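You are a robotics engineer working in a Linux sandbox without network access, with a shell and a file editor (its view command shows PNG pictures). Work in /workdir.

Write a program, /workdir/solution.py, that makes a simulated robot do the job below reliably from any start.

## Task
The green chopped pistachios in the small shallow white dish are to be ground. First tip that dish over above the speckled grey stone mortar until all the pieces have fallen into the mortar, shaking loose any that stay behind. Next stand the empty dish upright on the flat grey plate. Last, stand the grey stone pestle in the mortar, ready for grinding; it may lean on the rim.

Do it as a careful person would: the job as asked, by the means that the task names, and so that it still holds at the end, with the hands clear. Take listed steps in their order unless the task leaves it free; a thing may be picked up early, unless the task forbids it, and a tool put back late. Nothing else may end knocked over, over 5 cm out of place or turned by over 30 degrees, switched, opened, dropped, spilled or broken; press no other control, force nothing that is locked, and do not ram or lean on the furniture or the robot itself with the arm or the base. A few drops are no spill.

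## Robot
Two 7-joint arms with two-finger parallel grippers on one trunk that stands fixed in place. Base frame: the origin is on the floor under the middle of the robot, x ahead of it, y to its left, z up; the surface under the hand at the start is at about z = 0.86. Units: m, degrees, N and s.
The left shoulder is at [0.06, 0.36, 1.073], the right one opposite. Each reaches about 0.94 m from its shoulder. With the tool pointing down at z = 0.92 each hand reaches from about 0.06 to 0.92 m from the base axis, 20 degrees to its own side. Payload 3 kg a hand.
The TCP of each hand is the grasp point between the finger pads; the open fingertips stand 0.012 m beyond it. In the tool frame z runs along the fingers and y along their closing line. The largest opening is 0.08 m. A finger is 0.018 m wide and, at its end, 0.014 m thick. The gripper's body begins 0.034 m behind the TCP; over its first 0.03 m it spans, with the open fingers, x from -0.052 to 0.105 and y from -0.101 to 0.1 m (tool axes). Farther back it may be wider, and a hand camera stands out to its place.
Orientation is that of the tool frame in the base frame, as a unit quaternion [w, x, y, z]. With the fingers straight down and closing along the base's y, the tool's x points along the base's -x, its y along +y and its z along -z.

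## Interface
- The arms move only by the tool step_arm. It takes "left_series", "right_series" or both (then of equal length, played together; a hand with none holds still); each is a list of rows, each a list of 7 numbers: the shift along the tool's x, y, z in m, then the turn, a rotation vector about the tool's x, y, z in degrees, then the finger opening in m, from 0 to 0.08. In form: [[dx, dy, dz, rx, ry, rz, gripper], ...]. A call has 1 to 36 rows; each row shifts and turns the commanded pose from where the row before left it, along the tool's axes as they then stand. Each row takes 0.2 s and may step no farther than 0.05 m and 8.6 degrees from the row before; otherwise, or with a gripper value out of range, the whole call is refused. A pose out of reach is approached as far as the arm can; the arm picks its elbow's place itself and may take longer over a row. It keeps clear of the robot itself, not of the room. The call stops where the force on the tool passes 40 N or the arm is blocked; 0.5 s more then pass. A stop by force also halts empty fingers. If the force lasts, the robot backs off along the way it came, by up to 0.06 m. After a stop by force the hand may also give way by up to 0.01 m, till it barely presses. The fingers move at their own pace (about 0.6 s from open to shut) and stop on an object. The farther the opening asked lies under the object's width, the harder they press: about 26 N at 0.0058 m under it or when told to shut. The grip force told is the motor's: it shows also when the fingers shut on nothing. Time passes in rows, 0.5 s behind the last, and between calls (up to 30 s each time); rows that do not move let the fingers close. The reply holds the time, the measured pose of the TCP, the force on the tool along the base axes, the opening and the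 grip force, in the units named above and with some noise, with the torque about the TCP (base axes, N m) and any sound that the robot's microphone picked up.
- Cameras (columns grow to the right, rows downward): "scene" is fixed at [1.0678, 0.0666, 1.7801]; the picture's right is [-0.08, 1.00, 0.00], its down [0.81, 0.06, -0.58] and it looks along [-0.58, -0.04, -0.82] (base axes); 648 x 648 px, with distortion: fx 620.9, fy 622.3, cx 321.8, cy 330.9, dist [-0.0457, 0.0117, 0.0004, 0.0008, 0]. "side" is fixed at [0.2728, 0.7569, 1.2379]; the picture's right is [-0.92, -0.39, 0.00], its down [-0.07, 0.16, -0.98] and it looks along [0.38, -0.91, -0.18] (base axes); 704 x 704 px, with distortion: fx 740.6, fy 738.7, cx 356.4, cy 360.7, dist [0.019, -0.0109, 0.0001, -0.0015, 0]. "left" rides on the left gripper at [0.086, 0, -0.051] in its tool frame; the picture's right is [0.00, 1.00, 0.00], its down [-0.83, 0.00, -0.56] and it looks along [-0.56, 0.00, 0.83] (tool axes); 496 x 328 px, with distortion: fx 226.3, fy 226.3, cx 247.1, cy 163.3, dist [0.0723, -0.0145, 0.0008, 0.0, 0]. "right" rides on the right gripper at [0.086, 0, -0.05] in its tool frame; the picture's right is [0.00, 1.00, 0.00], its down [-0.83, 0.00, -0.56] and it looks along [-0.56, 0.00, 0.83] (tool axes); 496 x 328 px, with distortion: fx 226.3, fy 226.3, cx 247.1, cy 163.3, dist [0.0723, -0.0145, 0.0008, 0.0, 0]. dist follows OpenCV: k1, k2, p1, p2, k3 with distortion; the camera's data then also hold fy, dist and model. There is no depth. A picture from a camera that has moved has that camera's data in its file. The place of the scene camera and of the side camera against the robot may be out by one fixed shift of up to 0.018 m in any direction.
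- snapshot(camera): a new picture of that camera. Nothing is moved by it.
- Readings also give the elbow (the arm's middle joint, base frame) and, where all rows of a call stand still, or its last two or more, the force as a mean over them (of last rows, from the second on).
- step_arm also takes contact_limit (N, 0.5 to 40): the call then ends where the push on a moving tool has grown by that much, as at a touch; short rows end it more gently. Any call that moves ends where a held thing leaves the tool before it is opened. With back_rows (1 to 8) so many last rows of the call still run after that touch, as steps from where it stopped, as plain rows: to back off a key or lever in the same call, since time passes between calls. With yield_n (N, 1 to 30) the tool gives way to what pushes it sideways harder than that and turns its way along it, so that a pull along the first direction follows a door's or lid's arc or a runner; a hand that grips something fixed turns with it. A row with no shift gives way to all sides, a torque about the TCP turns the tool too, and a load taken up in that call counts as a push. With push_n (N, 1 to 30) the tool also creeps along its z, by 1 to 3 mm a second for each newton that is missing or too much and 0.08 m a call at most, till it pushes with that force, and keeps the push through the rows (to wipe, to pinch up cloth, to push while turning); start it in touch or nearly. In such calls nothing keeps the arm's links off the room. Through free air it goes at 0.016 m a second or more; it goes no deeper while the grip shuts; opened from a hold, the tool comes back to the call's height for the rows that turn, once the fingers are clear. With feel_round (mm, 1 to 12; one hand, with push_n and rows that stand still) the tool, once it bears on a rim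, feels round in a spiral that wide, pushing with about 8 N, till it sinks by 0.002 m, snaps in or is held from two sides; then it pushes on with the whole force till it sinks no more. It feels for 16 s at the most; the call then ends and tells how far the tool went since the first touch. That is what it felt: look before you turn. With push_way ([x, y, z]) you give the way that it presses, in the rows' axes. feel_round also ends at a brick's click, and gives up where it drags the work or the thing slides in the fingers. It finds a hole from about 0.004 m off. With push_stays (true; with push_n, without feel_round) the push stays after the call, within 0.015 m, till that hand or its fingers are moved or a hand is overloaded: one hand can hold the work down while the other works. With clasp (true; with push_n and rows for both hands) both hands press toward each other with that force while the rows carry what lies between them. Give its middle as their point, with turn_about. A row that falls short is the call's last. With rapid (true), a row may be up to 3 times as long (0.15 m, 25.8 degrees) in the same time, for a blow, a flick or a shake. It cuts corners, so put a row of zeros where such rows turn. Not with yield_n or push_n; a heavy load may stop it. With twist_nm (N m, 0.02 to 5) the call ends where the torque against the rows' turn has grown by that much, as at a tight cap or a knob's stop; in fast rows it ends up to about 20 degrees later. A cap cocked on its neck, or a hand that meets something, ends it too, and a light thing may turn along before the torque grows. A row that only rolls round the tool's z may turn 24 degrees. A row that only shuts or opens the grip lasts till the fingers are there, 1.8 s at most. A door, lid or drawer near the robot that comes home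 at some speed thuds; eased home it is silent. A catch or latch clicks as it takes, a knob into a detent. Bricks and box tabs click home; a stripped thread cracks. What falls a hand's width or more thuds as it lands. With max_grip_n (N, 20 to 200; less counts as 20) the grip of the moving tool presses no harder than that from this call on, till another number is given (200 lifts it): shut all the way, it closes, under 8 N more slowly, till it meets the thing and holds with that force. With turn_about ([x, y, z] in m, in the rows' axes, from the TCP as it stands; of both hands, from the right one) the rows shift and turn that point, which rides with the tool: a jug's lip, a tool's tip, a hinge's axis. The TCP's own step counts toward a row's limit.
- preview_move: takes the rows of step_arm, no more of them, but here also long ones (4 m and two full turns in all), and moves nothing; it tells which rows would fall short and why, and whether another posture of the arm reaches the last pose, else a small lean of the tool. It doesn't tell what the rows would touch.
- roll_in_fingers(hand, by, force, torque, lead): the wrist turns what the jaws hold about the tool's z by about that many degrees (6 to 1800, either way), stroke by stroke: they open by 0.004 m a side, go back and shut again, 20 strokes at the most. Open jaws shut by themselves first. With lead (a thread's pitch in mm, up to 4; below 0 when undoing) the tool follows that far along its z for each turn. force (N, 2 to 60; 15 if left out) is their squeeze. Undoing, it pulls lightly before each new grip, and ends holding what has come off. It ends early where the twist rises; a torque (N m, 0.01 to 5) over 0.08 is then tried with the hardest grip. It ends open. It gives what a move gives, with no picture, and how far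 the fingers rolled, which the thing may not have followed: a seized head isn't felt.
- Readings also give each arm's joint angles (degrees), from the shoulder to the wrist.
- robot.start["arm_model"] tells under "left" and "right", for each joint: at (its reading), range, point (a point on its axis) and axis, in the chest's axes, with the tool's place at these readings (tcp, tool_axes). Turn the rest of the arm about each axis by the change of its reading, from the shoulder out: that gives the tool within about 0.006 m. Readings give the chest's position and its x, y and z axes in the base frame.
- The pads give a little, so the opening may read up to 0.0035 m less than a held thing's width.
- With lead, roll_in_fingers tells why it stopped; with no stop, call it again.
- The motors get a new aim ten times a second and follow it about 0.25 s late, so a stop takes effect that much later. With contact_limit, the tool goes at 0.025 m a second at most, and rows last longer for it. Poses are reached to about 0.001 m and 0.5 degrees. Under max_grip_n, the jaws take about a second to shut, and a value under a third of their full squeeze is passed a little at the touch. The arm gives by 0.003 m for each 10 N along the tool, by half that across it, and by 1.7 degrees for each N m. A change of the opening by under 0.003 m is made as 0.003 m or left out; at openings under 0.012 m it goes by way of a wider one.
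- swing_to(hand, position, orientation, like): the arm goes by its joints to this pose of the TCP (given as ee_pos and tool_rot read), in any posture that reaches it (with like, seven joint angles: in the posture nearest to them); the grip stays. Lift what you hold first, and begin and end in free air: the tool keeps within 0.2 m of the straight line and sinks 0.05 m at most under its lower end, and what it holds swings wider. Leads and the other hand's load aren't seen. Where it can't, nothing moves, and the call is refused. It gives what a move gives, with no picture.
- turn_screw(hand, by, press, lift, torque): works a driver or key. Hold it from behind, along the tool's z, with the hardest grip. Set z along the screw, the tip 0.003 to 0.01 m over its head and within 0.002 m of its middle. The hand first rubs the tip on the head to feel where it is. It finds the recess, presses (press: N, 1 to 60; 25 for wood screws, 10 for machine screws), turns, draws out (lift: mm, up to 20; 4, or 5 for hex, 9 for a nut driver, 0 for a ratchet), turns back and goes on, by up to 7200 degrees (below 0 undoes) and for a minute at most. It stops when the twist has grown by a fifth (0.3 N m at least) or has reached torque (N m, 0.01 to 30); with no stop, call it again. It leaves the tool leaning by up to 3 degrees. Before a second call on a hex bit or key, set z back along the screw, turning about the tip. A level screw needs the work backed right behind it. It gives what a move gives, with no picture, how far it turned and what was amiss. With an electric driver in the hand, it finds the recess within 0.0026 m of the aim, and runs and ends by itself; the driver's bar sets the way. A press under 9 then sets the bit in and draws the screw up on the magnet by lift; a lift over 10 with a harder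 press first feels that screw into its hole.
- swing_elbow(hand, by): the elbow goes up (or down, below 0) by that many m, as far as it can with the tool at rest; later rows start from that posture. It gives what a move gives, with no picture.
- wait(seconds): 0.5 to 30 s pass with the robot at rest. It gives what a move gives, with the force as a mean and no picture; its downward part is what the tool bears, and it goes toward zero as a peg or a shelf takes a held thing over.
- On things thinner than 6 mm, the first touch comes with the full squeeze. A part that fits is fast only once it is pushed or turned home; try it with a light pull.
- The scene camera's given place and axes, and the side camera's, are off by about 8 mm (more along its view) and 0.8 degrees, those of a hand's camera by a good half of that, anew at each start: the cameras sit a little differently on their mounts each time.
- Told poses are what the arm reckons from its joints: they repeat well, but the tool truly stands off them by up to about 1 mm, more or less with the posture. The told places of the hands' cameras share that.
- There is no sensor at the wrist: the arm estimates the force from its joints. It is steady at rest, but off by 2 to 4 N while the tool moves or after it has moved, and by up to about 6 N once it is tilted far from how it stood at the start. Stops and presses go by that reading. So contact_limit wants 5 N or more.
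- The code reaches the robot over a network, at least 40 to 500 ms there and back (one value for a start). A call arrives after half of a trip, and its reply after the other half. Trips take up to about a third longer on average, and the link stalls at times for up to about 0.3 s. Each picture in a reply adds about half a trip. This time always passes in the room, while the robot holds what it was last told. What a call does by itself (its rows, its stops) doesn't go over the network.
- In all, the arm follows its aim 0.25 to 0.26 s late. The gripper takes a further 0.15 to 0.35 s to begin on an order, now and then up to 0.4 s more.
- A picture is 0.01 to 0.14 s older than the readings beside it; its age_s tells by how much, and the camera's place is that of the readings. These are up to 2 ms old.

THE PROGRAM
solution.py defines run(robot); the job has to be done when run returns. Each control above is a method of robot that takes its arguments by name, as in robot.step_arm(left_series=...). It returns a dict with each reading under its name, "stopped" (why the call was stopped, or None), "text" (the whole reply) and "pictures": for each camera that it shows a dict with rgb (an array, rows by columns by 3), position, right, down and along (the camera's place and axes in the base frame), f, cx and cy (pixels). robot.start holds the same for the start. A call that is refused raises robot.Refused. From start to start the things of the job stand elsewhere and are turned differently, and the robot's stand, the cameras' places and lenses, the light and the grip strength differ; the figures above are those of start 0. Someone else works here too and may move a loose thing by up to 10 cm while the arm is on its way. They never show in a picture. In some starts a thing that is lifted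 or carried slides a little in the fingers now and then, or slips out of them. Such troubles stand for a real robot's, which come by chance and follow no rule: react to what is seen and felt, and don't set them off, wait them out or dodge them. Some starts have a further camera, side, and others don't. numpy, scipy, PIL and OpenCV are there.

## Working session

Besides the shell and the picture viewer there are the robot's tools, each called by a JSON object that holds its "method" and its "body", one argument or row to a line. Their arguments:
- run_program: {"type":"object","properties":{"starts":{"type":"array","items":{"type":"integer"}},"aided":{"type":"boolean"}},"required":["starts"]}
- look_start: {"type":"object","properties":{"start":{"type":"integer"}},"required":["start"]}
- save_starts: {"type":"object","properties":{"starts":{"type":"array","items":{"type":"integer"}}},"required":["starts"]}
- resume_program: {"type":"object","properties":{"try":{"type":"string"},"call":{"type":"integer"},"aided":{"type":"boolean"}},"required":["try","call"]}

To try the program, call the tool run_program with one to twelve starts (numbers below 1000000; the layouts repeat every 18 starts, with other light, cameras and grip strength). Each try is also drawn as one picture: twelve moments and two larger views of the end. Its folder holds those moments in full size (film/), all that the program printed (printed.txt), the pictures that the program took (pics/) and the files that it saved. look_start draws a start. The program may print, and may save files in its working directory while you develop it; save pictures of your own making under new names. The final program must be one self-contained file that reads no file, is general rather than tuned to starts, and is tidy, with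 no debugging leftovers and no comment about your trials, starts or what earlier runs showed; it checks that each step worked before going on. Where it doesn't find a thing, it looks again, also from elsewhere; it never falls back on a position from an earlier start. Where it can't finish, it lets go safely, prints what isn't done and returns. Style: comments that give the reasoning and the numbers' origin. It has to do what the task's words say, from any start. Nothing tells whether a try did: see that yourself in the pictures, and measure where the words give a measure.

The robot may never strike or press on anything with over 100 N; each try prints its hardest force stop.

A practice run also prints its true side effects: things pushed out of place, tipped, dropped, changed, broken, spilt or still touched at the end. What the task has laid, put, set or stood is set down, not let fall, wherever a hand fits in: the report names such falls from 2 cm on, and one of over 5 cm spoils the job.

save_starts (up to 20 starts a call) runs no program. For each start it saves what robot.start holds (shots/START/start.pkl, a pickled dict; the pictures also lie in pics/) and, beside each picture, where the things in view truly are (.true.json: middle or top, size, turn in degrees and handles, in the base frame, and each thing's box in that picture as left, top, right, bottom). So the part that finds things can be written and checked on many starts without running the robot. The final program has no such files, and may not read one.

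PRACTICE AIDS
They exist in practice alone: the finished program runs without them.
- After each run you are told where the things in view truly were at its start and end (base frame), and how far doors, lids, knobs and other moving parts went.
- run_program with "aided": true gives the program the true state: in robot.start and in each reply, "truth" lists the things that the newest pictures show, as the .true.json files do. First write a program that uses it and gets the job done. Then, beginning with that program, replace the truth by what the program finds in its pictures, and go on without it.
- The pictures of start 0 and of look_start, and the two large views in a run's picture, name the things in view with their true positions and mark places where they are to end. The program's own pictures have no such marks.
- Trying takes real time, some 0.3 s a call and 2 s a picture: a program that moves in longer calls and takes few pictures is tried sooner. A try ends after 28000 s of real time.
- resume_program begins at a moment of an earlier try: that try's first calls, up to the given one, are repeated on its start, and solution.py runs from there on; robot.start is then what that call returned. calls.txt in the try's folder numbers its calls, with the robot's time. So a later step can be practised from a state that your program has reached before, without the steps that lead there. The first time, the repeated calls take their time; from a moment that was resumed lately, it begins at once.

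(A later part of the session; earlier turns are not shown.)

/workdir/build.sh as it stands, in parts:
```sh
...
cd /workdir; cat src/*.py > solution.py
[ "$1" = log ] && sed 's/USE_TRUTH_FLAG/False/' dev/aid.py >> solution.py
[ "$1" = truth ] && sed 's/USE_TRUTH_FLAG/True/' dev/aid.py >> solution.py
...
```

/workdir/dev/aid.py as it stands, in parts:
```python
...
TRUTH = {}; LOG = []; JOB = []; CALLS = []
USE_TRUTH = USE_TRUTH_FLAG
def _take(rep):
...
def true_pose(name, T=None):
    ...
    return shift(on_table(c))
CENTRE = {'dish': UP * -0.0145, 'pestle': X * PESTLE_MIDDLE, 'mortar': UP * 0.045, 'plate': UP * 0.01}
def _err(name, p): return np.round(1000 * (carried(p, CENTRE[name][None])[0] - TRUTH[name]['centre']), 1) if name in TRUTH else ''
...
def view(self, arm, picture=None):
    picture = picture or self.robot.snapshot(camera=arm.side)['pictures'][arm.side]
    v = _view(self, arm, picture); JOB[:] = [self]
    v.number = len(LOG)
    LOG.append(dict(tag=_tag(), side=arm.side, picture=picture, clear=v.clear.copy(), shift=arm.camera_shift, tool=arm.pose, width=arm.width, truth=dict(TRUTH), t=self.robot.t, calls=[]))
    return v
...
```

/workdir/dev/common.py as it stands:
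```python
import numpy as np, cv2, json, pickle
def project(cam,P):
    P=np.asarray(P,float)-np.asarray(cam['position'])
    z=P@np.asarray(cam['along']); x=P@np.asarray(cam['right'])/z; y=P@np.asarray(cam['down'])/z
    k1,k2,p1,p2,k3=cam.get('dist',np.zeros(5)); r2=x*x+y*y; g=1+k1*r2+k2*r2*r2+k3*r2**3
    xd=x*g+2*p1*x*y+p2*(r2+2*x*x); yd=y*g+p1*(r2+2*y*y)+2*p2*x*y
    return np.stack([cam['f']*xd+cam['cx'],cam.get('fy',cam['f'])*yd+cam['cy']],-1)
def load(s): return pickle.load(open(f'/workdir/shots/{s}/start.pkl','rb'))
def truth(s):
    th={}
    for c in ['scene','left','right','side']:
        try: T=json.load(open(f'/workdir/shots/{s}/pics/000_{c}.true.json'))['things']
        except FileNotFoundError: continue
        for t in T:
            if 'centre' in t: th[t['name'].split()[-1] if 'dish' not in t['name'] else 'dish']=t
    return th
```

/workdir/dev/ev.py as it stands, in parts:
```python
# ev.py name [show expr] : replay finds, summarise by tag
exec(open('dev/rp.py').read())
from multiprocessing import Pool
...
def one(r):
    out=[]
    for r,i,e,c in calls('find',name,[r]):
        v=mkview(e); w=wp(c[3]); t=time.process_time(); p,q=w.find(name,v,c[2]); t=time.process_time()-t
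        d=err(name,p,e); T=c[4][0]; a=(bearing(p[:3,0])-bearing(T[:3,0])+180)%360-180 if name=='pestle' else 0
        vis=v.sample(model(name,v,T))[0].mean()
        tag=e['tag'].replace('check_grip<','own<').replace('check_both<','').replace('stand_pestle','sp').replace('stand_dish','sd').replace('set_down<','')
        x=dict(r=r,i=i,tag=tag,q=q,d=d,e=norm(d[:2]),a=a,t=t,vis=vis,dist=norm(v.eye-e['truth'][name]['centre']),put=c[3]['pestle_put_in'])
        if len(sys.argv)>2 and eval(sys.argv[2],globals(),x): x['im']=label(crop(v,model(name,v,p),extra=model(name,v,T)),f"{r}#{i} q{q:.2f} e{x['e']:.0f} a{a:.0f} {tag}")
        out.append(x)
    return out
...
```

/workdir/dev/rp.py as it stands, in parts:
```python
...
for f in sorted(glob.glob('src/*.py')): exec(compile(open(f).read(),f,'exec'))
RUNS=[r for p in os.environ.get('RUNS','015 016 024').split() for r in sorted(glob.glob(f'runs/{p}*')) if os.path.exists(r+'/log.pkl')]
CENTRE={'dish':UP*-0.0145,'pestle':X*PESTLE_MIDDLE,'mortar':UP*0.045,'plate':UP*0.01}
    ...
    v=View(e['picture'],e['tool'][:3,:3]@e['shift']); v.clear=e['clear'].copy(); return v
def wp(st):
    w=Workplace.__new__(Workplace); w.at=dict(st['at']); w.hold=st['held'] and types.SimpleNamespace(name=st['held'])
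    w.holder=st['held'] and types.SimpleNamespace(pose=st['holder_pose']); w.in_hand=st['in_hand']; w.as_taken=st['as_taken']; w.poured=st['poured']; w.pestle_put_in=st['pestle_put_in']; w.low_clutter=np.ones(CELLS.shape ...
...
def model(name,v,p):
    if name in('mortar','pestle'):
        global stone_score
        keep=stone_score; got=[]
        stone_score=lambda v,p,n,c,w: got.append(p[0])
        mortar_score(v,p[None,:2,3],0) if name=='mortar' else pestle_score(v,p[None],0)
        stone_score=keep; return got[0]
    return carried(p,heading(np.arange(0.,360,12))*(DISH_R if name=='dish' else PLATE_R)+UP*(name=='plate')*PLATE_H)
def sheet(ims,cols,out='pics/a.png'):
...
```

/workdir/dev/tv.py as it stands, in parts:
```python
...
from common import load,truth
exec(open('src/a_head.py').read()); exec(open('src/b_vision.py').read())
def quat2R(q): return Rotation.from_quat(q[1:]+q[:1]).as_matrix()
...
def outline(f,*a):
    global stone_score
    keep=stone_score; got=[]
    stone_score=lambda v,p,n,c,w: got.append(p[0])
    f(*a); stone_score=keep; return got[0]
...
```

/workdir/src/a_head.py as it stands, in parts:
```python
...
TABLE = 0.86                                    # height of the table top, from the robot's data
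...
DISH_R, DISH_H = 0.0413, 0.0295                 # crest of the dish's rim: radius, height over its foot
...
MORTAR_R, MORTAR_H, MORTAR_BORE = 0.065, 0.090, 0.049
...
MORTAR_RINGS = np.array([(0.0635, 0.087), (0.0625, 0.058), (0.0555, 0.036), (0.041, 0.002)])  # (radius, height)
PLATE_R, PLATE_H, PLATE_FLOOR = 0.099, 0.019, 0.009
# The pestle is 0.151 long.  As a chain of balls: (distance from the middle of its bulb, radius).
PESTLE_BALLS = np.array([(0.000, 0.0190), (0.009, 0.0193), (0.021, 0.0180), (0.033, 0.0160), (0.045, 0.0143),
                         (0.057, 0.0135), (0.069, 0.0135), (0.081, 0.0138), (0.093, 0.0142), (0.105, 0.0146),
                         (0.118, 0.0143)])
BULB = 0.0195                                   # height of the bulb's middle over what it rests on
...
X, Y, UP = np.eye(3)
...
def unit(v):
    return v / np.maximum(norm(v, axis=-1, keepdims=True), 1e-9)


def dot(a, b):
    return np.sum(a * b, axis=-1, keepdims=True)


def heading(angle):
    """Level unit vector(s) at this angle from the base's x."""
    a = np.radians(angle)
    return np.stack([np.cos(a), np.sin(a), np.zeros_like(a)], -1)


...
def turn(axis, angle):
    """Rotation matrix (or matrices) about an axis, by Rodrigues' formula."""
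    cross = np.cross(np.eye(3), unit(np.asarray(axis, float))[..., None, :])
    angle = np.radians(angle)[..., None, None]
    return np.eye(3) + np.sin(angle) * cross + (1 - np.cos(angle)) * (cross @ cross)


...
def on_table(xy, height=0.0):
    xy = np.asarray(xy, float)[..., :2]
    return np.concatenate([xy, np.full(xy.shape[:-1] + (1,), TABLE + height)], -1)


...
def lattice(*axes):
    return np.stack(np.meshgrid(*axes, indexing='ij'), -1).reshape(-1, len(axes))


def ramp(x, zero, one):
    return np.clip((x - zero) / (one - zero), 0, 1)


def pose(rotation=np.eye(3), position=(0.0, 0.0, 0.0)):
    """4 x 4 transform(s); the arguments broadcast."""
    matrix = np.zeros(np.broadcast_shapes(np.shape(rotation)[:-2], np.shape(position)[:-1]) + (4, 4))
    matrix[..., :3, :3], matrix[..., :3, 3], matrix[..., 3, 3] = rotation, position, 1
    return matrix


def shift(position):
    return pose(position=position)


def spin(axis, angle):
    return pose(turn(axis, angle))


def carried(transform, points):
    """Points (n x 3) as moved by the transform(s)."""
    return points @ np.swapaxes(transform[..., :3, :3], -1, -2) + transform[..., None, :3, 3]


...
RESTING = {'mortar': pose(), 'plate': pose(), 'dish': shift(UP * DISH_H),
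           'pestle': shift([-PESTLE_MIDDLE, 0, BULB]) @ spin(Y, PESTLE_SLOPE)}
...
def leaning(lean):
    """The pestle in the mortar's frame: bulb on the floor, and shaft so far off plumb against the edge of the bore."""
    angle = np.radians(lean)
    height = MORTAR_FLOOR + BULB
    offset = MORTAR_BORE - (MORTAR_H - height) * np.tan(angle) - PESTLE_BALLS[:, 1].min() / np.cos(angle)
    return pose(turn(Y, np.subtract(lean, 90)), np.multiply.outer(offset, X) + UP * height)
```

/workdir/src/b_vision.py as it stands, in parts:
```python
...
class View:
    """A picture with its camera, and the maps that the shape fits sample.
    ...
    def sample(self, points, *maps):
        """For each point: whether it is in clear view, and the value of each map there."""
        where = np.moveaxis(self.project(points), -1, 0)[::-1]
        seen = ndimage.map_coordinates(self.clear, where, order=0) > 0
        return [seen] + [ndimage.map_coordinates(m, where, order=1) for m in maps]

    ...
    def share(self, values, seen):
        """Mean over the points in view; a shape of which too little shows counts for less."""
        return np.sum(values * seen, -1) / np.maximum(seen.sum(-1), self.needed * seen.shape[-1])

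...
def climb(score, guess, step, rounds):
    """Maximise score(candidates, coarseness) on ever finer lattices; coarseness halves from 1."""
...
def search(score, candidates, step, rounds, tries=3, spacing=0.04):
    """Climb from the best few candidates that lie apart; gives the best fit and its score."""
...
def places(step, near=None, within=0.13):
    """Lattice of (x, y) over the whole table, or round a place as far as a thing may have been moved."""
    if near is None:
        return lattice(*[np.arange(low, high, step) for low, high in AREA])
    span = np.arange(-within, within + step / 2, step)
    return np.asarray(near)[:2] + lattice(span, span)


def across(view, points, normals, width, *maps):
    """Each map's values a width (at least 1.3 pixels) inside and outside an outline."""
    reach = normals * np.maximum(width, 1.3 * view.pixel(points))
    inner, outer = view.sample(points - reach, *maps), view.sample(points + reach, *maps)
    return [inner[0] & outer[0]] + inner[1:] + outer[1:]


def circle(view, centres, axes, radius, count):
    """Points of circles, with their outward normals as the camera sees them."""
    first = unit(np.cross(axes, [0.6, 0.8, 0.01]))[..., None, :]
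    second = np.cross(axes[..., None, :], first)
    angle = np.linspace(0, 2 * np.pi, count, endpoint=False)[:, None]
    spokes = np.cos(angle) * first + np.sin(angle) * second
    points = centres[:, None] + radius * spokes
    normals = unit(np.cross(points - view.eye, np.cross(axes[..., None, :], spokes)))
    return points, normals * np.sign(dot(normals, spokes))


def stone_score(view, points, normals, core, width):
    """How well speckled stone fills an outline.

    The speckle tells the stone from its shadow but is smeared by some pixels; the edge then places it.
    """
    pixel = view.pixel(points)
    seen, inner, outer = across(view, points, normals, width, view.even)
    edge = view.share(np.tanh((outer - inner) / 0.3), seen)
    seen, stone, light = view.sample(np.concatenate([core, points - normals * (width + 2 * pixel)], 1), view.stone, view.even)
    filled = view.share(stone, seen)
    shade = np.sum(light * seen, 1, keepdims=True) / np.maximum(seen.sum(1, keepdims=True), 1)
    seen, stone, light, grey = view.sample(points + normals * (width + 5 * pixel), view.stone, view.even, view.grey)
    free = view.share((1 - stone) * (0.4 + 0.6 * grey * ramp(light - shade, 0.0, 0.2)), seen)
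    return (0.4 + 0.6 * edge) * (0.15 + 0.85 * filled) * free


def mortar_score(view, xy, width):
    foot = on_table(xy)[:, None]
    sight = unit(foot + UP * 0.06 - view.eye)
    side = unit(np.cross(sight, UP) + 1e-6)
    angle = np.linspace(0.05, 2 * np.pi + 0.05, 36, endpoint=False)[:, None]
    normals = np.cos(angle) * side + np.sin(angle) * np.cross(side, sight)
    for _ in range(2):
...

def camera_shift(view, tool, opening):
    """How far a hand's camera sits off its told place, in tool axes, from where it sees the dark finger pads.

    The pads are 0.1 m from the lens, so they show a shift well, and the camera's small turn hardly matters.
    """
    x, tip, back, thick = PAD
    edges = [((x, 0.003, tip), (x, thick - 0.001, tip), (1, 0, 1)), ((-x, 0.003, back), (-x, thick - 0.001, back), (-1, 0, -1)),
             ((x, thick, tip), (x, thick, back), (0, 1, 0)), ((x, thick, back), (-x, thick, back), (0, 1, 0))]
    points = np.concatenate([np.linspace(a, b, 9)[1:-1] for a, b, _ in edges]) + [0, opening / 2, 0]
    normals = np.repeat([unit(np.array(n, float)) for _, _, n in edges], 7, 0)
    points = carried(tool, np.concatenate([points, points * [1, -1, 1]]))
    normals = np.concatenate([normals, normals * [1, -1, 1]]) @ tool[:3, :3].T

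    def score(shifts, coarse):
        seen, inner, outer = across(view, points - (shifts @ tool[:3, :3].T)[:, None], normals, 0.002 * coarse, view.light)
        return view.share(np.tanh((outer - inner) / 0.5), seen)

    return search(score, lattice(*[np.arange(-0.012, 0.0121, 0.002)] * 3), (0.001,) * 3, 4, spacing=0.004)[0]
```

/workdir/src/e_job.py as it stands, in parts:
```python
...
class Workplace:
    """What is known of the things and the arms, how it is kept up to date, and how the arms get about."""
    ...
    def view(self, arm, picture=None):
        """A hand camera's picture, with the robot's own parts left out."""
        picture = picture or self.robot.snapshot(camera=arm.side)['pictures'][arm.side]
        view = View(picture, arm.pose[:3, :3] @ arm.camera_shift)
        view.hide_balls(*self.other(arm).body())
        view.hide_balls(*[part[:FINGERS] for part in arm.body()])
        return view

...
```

View /workdir/pics/a.png

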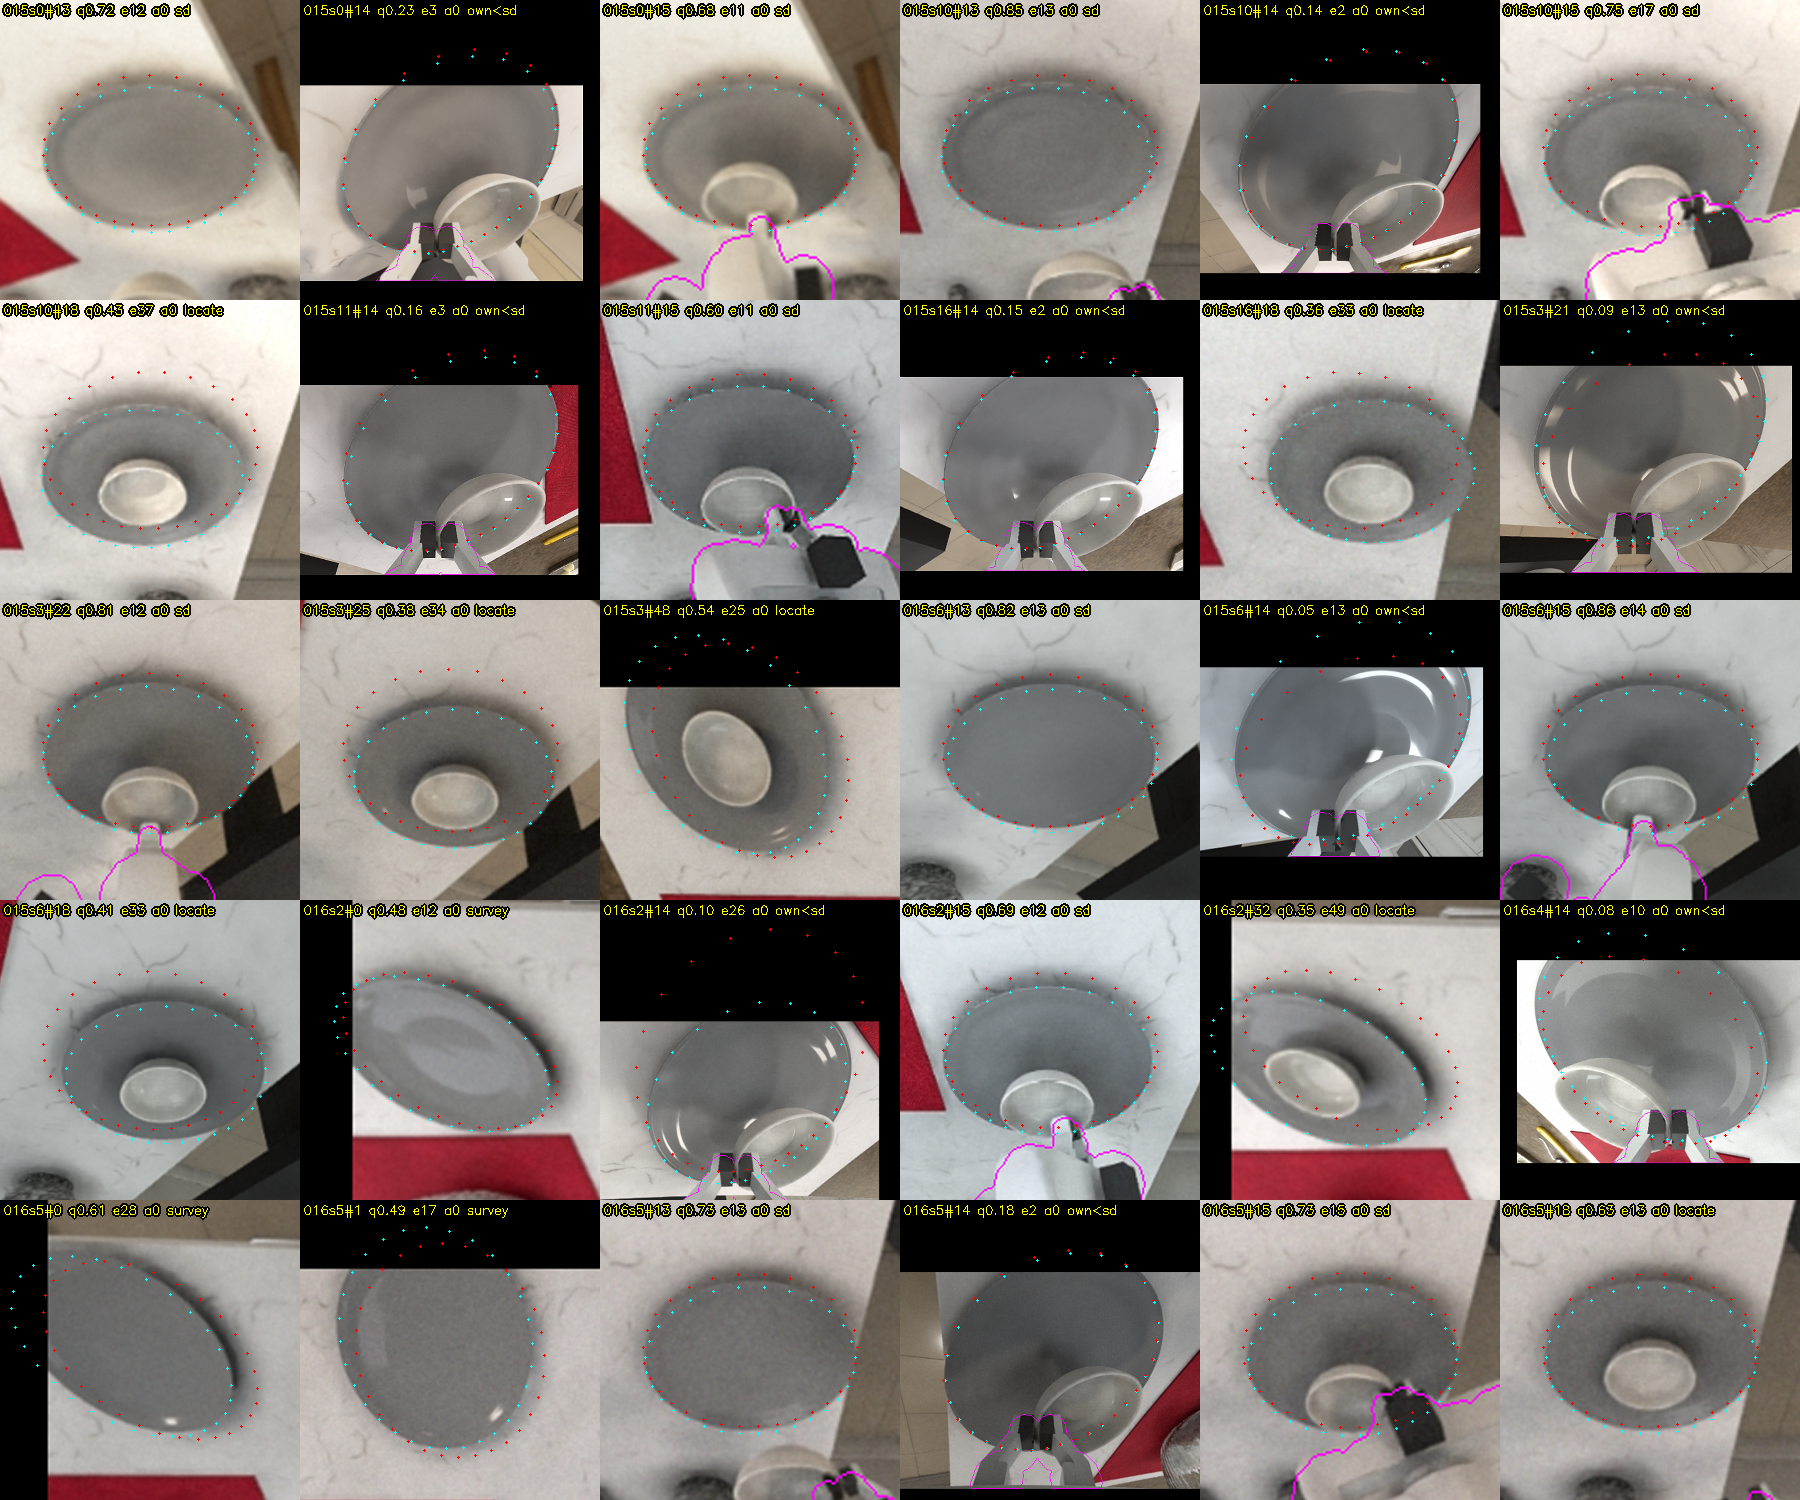

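```bash
cd /workdir && python3 - <<'E'
import re
s=open('src/b_vision.py').read()
a=s.index('def across('); b=s.index('def camera_shift(')
new='''def across(view, points, normals, width, *maps):
    """Each map's values a width (at least 1.3 pixels) inside and outside an outline."""
    reach = normals * np.maximum(width, 1.3 * view.pixel(points))
    inner, outer = view.sample(points - reach, *maps), view.sample(points + reach, *maps)
    return [inner[0] & outer[0]] + inner[1:] + outer[1:]


def step_across(view, points, normals, width, image):
    """The sharp part of the rise in brightness outward; the even slope of a soft shadow cancels."""
    seen, inner, outer = across(view, points, normals, width, image)
    seen_far, far_inner, far_outer = across(view, points, 2.5 * normals, width, image)
    return seen & seen_far, (outer - inner) - (far_outer - far_inner) / 2.5


def circle(view, centres, axes, radius, count):
    """Points of circles, with their outward normals as the camera sees them."""
    first = unit(np.cross(axes, [0.6, 0.8, 0.01]))[..., None, :]
    second = np.cross(axes[..., None, :], first)
    angle = np.linspace(0, 2 * np.pi, count, endpoint=False)[:, None]
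    spokes = np.cos(angle) * first + np.sin(angle) * second
    points = centres[:, None] + radius * spokes
    normals = unit(np.cross(points - view.eye, np.cross(axes[..., None, :], spokes)))
    return points, normals * np.sign(dot(normals, spokes))


def stone_score(view, points, normals, core, width):
    """How well speckled stone fills an outline, with none round it.  The speckle tells the stone from its shadow."""
    pixel = view.pixel(points)
    seen, inner, outer = across(view, points, normals, width, view.even)
    edge = view.share(np.tanh((outer - inner) / 0.3), seen)
    seen, stone, light = view.sample(np.concatenate([core, points - normals * (width + 2 * pixel)], 1), view.stone, view.even)
    filled = view.share(stone, seen)
    shade = np.sum(light * seen, 1, keepdims=True) / np.maximum(seen.sum(1, keepdims=True), 1)
    seen, stone, light, grey = view.sample(points + normals * (width + 5 * pixel), view.stone, view.even, view.grey)
    free = view.share((1 - stone) * (0.4 + 0.6 * grey * ramp(light - shade, 0.0, 0.2)), seen)
    return (0.4 + 0.6 * edge) * (0.15 + 0.85 * filled) * free


def mortar_outline(view, xy, count):
    """Points and normals of the mortar's outline, and points inside it."""
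    foot = on_table(xy)[:, None]
    sight = unit(foot + UP * 0.06 - view.eye)
    side = unit(np.cross(sight, UP) + 1e-6)
    angle = np.linspace(0.05, 2 * np.pi + 0.05, count, endpoint=False)[:, None]
    normals = np.cos(angle) * side + np.sin(angle) * np.cross(side, sight)
    for _ in range(2):
        # The outline in each direction is the ring that reaches out farthest; the second pass adds perspective.
        level = normals * [1, 1, 0]
        ring = MORTAR_RINGS[np.argmax(norm(level, axis=-1, keepdims=True) * MORTAR_RINGS[:, 0]
                                      + normals[..., 2:] * MORTAR_RINGS[:, 1], -1)]
        points = foot + unit(level) * ring[..., :1] + UP * ring[..., 1:]
        ray = unit(points - view.eye)
        normals = unit(normals - ray * dot(normals, ray))
    middle = points.mean(1, keepdims=True)
    return points, normals, np.concatenate([middle + (points[:, ::3] - middle) * 0.7, middle + (points[:, 1::6] - middle) * 0.3], 1)


def find_mortar(view, near):
    def edges(xy, coarse):
        """The outline but for the foot, which is lost in shadow, and the edge of the dark bore."""
        points, normals, _ = mortar_outline(view, xy, 72)
        seen, rise = step_across(view, points, normals, 0.004 * coarse + 0.001, view.even)
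        seen_bore, rise_bore = step_across(view, *circle(view, on_table(xy, MORTAR_H), UP, 0.0525, 72), 0.004 * coarse + 0.001, view.even)
        return np.mean(np.tanh(rise / 0.15) * seen * (points[..., 2] > TABLE + 0.05) + np.tanh(rise_bore / 0.15) * seen_bore, 1)

    def filling(xy, coarse):
        return stone_score(view, *mortar_outline(view, xy, 36), 0.008 * coarse)

    xy, _ = search(filling, places(0.016, near), (0.008, 0.008), 2)
    xy, edge = search(edges, places(0.003, xy, 0.024), (0.002, 0.002), 4, tries=1)
    view.dbg = (edge, filling(xy[None], 0.4)[0])
    return shift(on_table(xy)), filling(xy[None], 0.4)[0]


def find_plate(view, near):
    def edges(xy, coarse):
        seen, rise = step_across(view, *circle(view, on_table(xy, PLATE_H), UP, PLATE_R, 90), 0.002 * coarse + 0.001, view.light)
        return np.mean(np.tanh(np.maximum(rise, -0.5 * rise) / 0.05) * seen, 1)

    def filling(xy, coarse):
        """A plain grey disc, darker than the marble beyond its shadow."""
        centres = on_table(xy, PLATE_H)
        points, normals = circle(view, centres, UP, PLATE_R, 36)
        seen_in, plain, inner = view.sample(points - (points - centres[:, None]) * np.resize([0.1, 0.1, 0.4], 36)[:, None], view.plain, view.light)
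        seen_out, grey, outer = view.sample(points + normals * 0.016, view.grey, view.light)
        return view.share(ramp(outer - inner, 0.0, 0.15) * grey, seen_in & seen_out) * view.share(plain, seen_in)

    def both(xy, coarse):
        return edges(xy, coarse) * filling(xy, coarse)

    xy, _ = search(lambda xy, coarse: both(xy, 3 * coarse), places(0.010, near), (0.005, 0.005), 2)
    xy, edge = search(edges, places(0.003, xy, 0.036), (0.002, 0.002), 4, tries=1)
    view.dbg = (edge, filling(xy[None], 0.4)[0])
    return shift(on_table(xy)), both(xy[None], 0.2)[0]


def pestle_outline(view, poses):
    """Points and normals of the pestle's outline, and points inside it."""
    balls = carried(poses, np.outer(PESTLE_BALLS[:, 0], X))
    side = unit(np.cross(poses[:, None, :3, 0], balls - view.eye))
    lengthwise = unit(np.cross(balls - view.eye, side))
    angle = np.radians([-55, -20, 20, 55])[:, None]
    thick_cap = np.sin(angle) * side[:, :1] - np.cos(angle) * lengthwise[:, :1]
    thin_cap = np.sin(angle) * side[:, -1:] + np.cos(angle) * lengthwise[:, -1:]
    normals = np.concatenate([side, -side, thick_cap, thin_cap], 1)
    count = len(PESTLE_BALLS)
    ball = list(range(count)) * 2 + [0] * 4 + [count - 1] * 4
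    return balls[:, ball] + normals * PESTLE_BALLS[ball, 1:], normals, balls


def find_lying_pestle(view, near):
    def poses(fits):
        return pose(turn(UP, fits[:, 2]), on_table(fits)) @ RESTING['pestle']

    def filling(fits, coarse):
        return stone_score(view, *pestle_outline(view, poses(fits)), 0.005 * coarse)

    spots = places(0.008, near)
    seen, stone = view.sample(on_table(spots, BULB), view.stone)
    spots = spots[seen & (stone > 0.4)]
    if not len(spots):
        return pose(), 0.0
    angles = np.arange(0.0, 180, 12)
    fit, _ = search(filling, np.column_stack([np.repeat(spots, len(angles), 0), np.tile(angles, len(spots))]), (0.004, 0.004, 5), 2)
    fit, score = max((climb(filling, fit + [0, 0, about], (0.004, 0.004, 5), 4) for about in (0, 180)), key=lambda fit: fit[1])
    return poses(fit[None])[0], score


def rim_score(view, centres, axes, width):
    """The dish's rim shows as a line that is brighter than both the shaded inner wall and what lies outside."""
    points, normals = circle(view, centres, axes, DISH_R, 48)
    seen, inner, outer = across(view, points, normals, width + 0.001 + view.pixel(points), view.light)
    _, crest, grey = view.sample(points, view.light, view.grey)
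    line = np.clip((crest - inner) / 0.06, -1, 1) + np.clip((crest - outer) / 0.06, -0.5, 1)
    return view.share(line / 2 * grey, seen)


def find_dish(view, near, filled, base):
    """The upright dish by its rim.  White bowls have rims too, but only the dish has the pistachios in it."""
    def heap(xy, _):
        seen, green = view.sample(on_table(xy, base + 0.011)[:, None] + heading(np.arange(24) * 137.5)
                                  * np.linspace(0.004, 0.026, 24)[:, None], view.green)
        seen_round, grey = view.sample(on_table(xy, base + DISH_H)[:, None] + heading(np.arange(0.0, 360, 20)) * 0.046, view.grey)
        return view.share(green, seen) * view.share(grey, seen_round)

    def rim(xy, coarse):
        return rim_score(view, on_table(xy, base + DISH_H), UP, 0.002 * coarse)

    if filled:
        xy, green = search(heap, places(0.01, near), (0.005, 0.005), 2)
        spots = places(0.002, xy, 0.024)
    else:
        green = 1
        spots = places(0.003, near)
    xy, score = search(rim, spots, (0.001, 0.001), 3, spacing=0.006)
    view.dbg = (green, score)
    return shift(on_table(xy, base + DISH_H)), score


def find_standing_pestle(view, mortar):
    def poses(fits):
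        return mortar @ spin(UP, fits[:, 0]) @ leaning(fits[:, 1].clip(10, 52))

    fit, score = search(lambda fits, coarse: stone_score(view, *pestle_outline(view, poses(fits)), 0.005 * coarse),
                        lattice(np.arange(0.0, 360, 8), np.arange(10.0, 53, 4)), (4, 2), 3, spacing=20)
    return poses(fit[None])[0], score


def fit_held(name, view, tool, in_hand):
    return in_hand, 0.0


def pieces_in(view, dish):
    return False


'''
open('src/b_vision.py','w').write(s[:a]+new+s[b:])
s=open('src/a_head.py').read().replace('PLATE_R, PLATE_H, PLATE_FLOOR = 0.099,','PLATE_R, PLATE_H, PLATE_FLOOR = 0.0995,'); open('src/a_head.py','w').write(s)
s=open('dev/rp.py').read()
a=s.index("    if name in('mortar','pestle'):"); b=s.index("    return carried(p,heading")
s=s[:a]+"    if name=='mortar': return mortar_outline(v,p[None,:2,3],36)[0][0]\n    if name=='pestle': return pestle_outline(v,p[None])[0][0]\n"+s[b:]
s=s.replace("def wp(st):","_wo=View.without\ndef wo(self,*a):\n    v=_wo(self,*a); self.child=v; return v\nView.without=wo\ndef wp(st):")
open('dev/rp.py','w').write(s)
s=open('dev/ev.py').read().replace("put=c[3]['pestle_put_in'])","put=c[3]['pestle_put_in'],dbg=np.round(getattr(v.child,'dbg',0),2))").replace("a{a:.0f} {tag}","a{a:.0f} {x['dbg']} {tag}")
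open('dev/ev.py','w').write(s)
E
export OMP_NUM_THREADS=1; python3 dev/ev.py plate; python3 dev/ev.py mortar "e>7 and vis>.5"
```

```text
locate                 good 58 q[0.1  0.29 0.48] e[ 3.1  5.8 12.9] | bad 12 (vis 0) q[0.06 0.09 0.1 ] cpu 0.1
own<sd                 good 34 q[0.09 0.15 0.24] e[2.2 3.6 4.7] | bad 2 (vis 0) q[0.03 0.08] cpu 0.1
sd                     good 34 q[0.26 0.31 0.43] e[ 4.   8.5 10.9] | bad 2 (vis 1) q[0.07 0.23] cpu 0.1
survey                 good 21 q[0.15 0.28 0.48] e[ 4.   7.6 14.5] | bad 15 (vis 0) q[0.14 0.16 0.21] cpu 0.8
own<pour               good 39 q[0.1  0.39 0.6 ] e[2.  4.2 4.9] | bad 15 (vis 0) q[0.21 0.22 0.22] cpu 0.1
own<sp                 good 21 q[0.2  0.51 0.69] e[1.3 2.9 5.4] | bad 7 (vis 0) q[0.1  0.13 0.21] cpu 0.1
pour                   good 42 q[0.33 0.47 0.59] e[4.  6.7 8.4] | bad 12 (vis 0) q[0.29 0.32 0.35] cpu 0.1
sp                     good 46 q[0.29 0.46 0.59] e[ 3.5  7.5 10.2] | bad 2 (vis 0) q[0.05 0.18] cpu 0.1
survey                 good 35 q[0.36 0.48 0.61] e[3.1 4.9 7.4] | bad 1 (vis 0) q[0.29] cpu 0.3
20 shown
```

```bash
cd /workdir && cat > dev/mkshots.py <<'E'
exec(open('dev/rp.py').read()); exec(open('dev/aid.py').read().split("CENTRE = ")[0].replace('USE_TRUTH_FLAG','0'))
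for s in sorted(map(int,os.listdir('shots'))):
    st=load(s); T=truth(s); w=Workplace(types.SimpleNamespace(start=st)); L=[]
    for arm in w.arms:
        pic=st['pictures'][arm.side]; arm.camera_shift=camera_shift(View(pic),arm.pose,arm.width); v=w.view(arm,pic)
        state=dict(at={'mortar':true_pose('mortar',T)},held=None,holder_pose=None,in_hand=None,as_taken=None,poured=False,pestle_put_in=False)
        L.append(dict(tag='shot',side=arm.side,picture=pic,clear=v.clear,shift=arm.camera_shift,tool=arm.pose,width=arm.width,truth=T,t=0,calls=[('find',n,None,state,(true_pose(n,T),1)) for n in RESTING]))
    os.makedirs(f'runs/S_start{s}',exist_ok=True); pickle.dump(L,open(f'runs/S_start{s}/log.pkl','wb'))
E
python3 dev/mkshots.py; sed -i "s/'015 016 024'/'015 016 024 S_'/" dev/rp.py
cat > dev/sc.py <<'E'
import pickle,sys,numpy as np,cv2
ims=[]
for n in sys.argv[1:]:
    R=pickle.load(open(f'/tmp/ev_{n}.pkl','rb')); im=np.full((560,560,3),255,np.uint8)
    for k in range(11):
        cv2.line(im,(30+50*k,0),(30+50*k,530),(220,220,220)); cv2.line(im,(30,530-50*k),(560,530-50*k),(220,220,220)); cv2.putText(im,f'{k/10}',(20+50*k,550),0,.4,(0,0,0)); cv2.putText(im,f'{k/10}',(2,533-50*k),0,.4,(0,0,0))
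    for x in R:
        if np.ndim(x['dbg']):
            col=(0,160,0) if x['e']<8 and abs(x['a'])<30 else (255,0,0) if x['e']<15 and abs(x['a'])<30 else (0,0,255)
            cv2.circle(im,(int(30+500*x['dbg'][0]+np.random.randn()),int(530-500*x['dbg'][1]+np.random.randn())),3,col,-1 if x['vis']>.85 else 1)
    cv2.putText(im,n,(40,20),0,.6,(0,0,0)); ims.append(im)
cv2.imwrite('pics/b.png',np.hstack(ims))
E
export OMP_NUM_THREADS=1; python3 dev/ev.py plate|grep shot; python3 dev/ev.py mortar|grep shot; python3 dev/ev.py dish "vis>.6 and (e>7)"; python3 dev/sc.py mortar plate dish
```

```text
shot                   good 59 q[0.15 0.32 0.49] e[ 3.5  6.8 14.5] | bad 57 (vis 0) q[0.2  0.21 0.23] cpu 0.7
shot                   good 112 q[0.23 0.44 0.6 ] e[3.1 5.4 8.8] | bad 4 (vis 0) q[0.27 0.29 0.37] cpu 0.2
locate                 good 25 q[0.33 0.45 0.48] e[ 2.8  9.2 14.6] | bad 13 (vis 0) q[0.4 0.4 0.4] cpu 0.3
sd                     good 18 q[0.33 0.38 0.45] e[3.3 5.3 6. ] | bad 0 (vis 0) q[] cpu 0.2
shot                   good 113 q[0.34 0.53 0.58] e[ 5.5 11.2 15. ] | bad 3 (vis 1) q[0.37 0.56 0.59] cpu 0.1
survey                 good 34 q[0.41 0.53 0.58] e[ 5.5 10.3 13.6] | bad 2 (vis 0) q[0.37 0.56] cpu 0.1
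take<pour              good 40 q[0.52 0.58 0.74] e[1.3 2.5 3.3] | bad 0 (vis 0) q[] cpu 0.1
58 shown
```

View /workdir/pics/b.png

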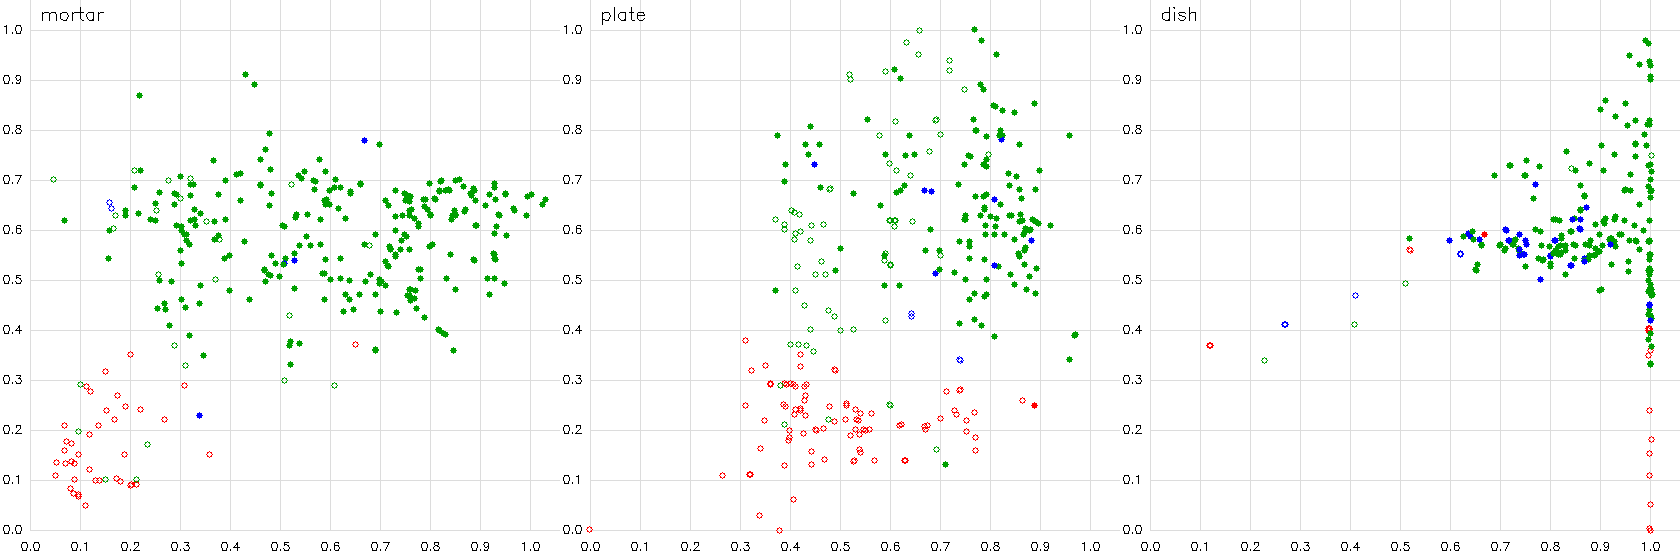

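```bash
cd /workdir && export OMP_NUM_THREADS=1; python3 dev/ev.py plate "(e>15 and dbg[1]>.28) or (vis>.8 and dbg[1]<.45)" | tail -1; cp pics/a.png pics/b.png; python3 dev/ev.py mortar "(e>15 and dbg[1]>.27) or (vis>.8 and dbg[1]<.42)" | tail -1
```

```text
28 shown
22 shown
```

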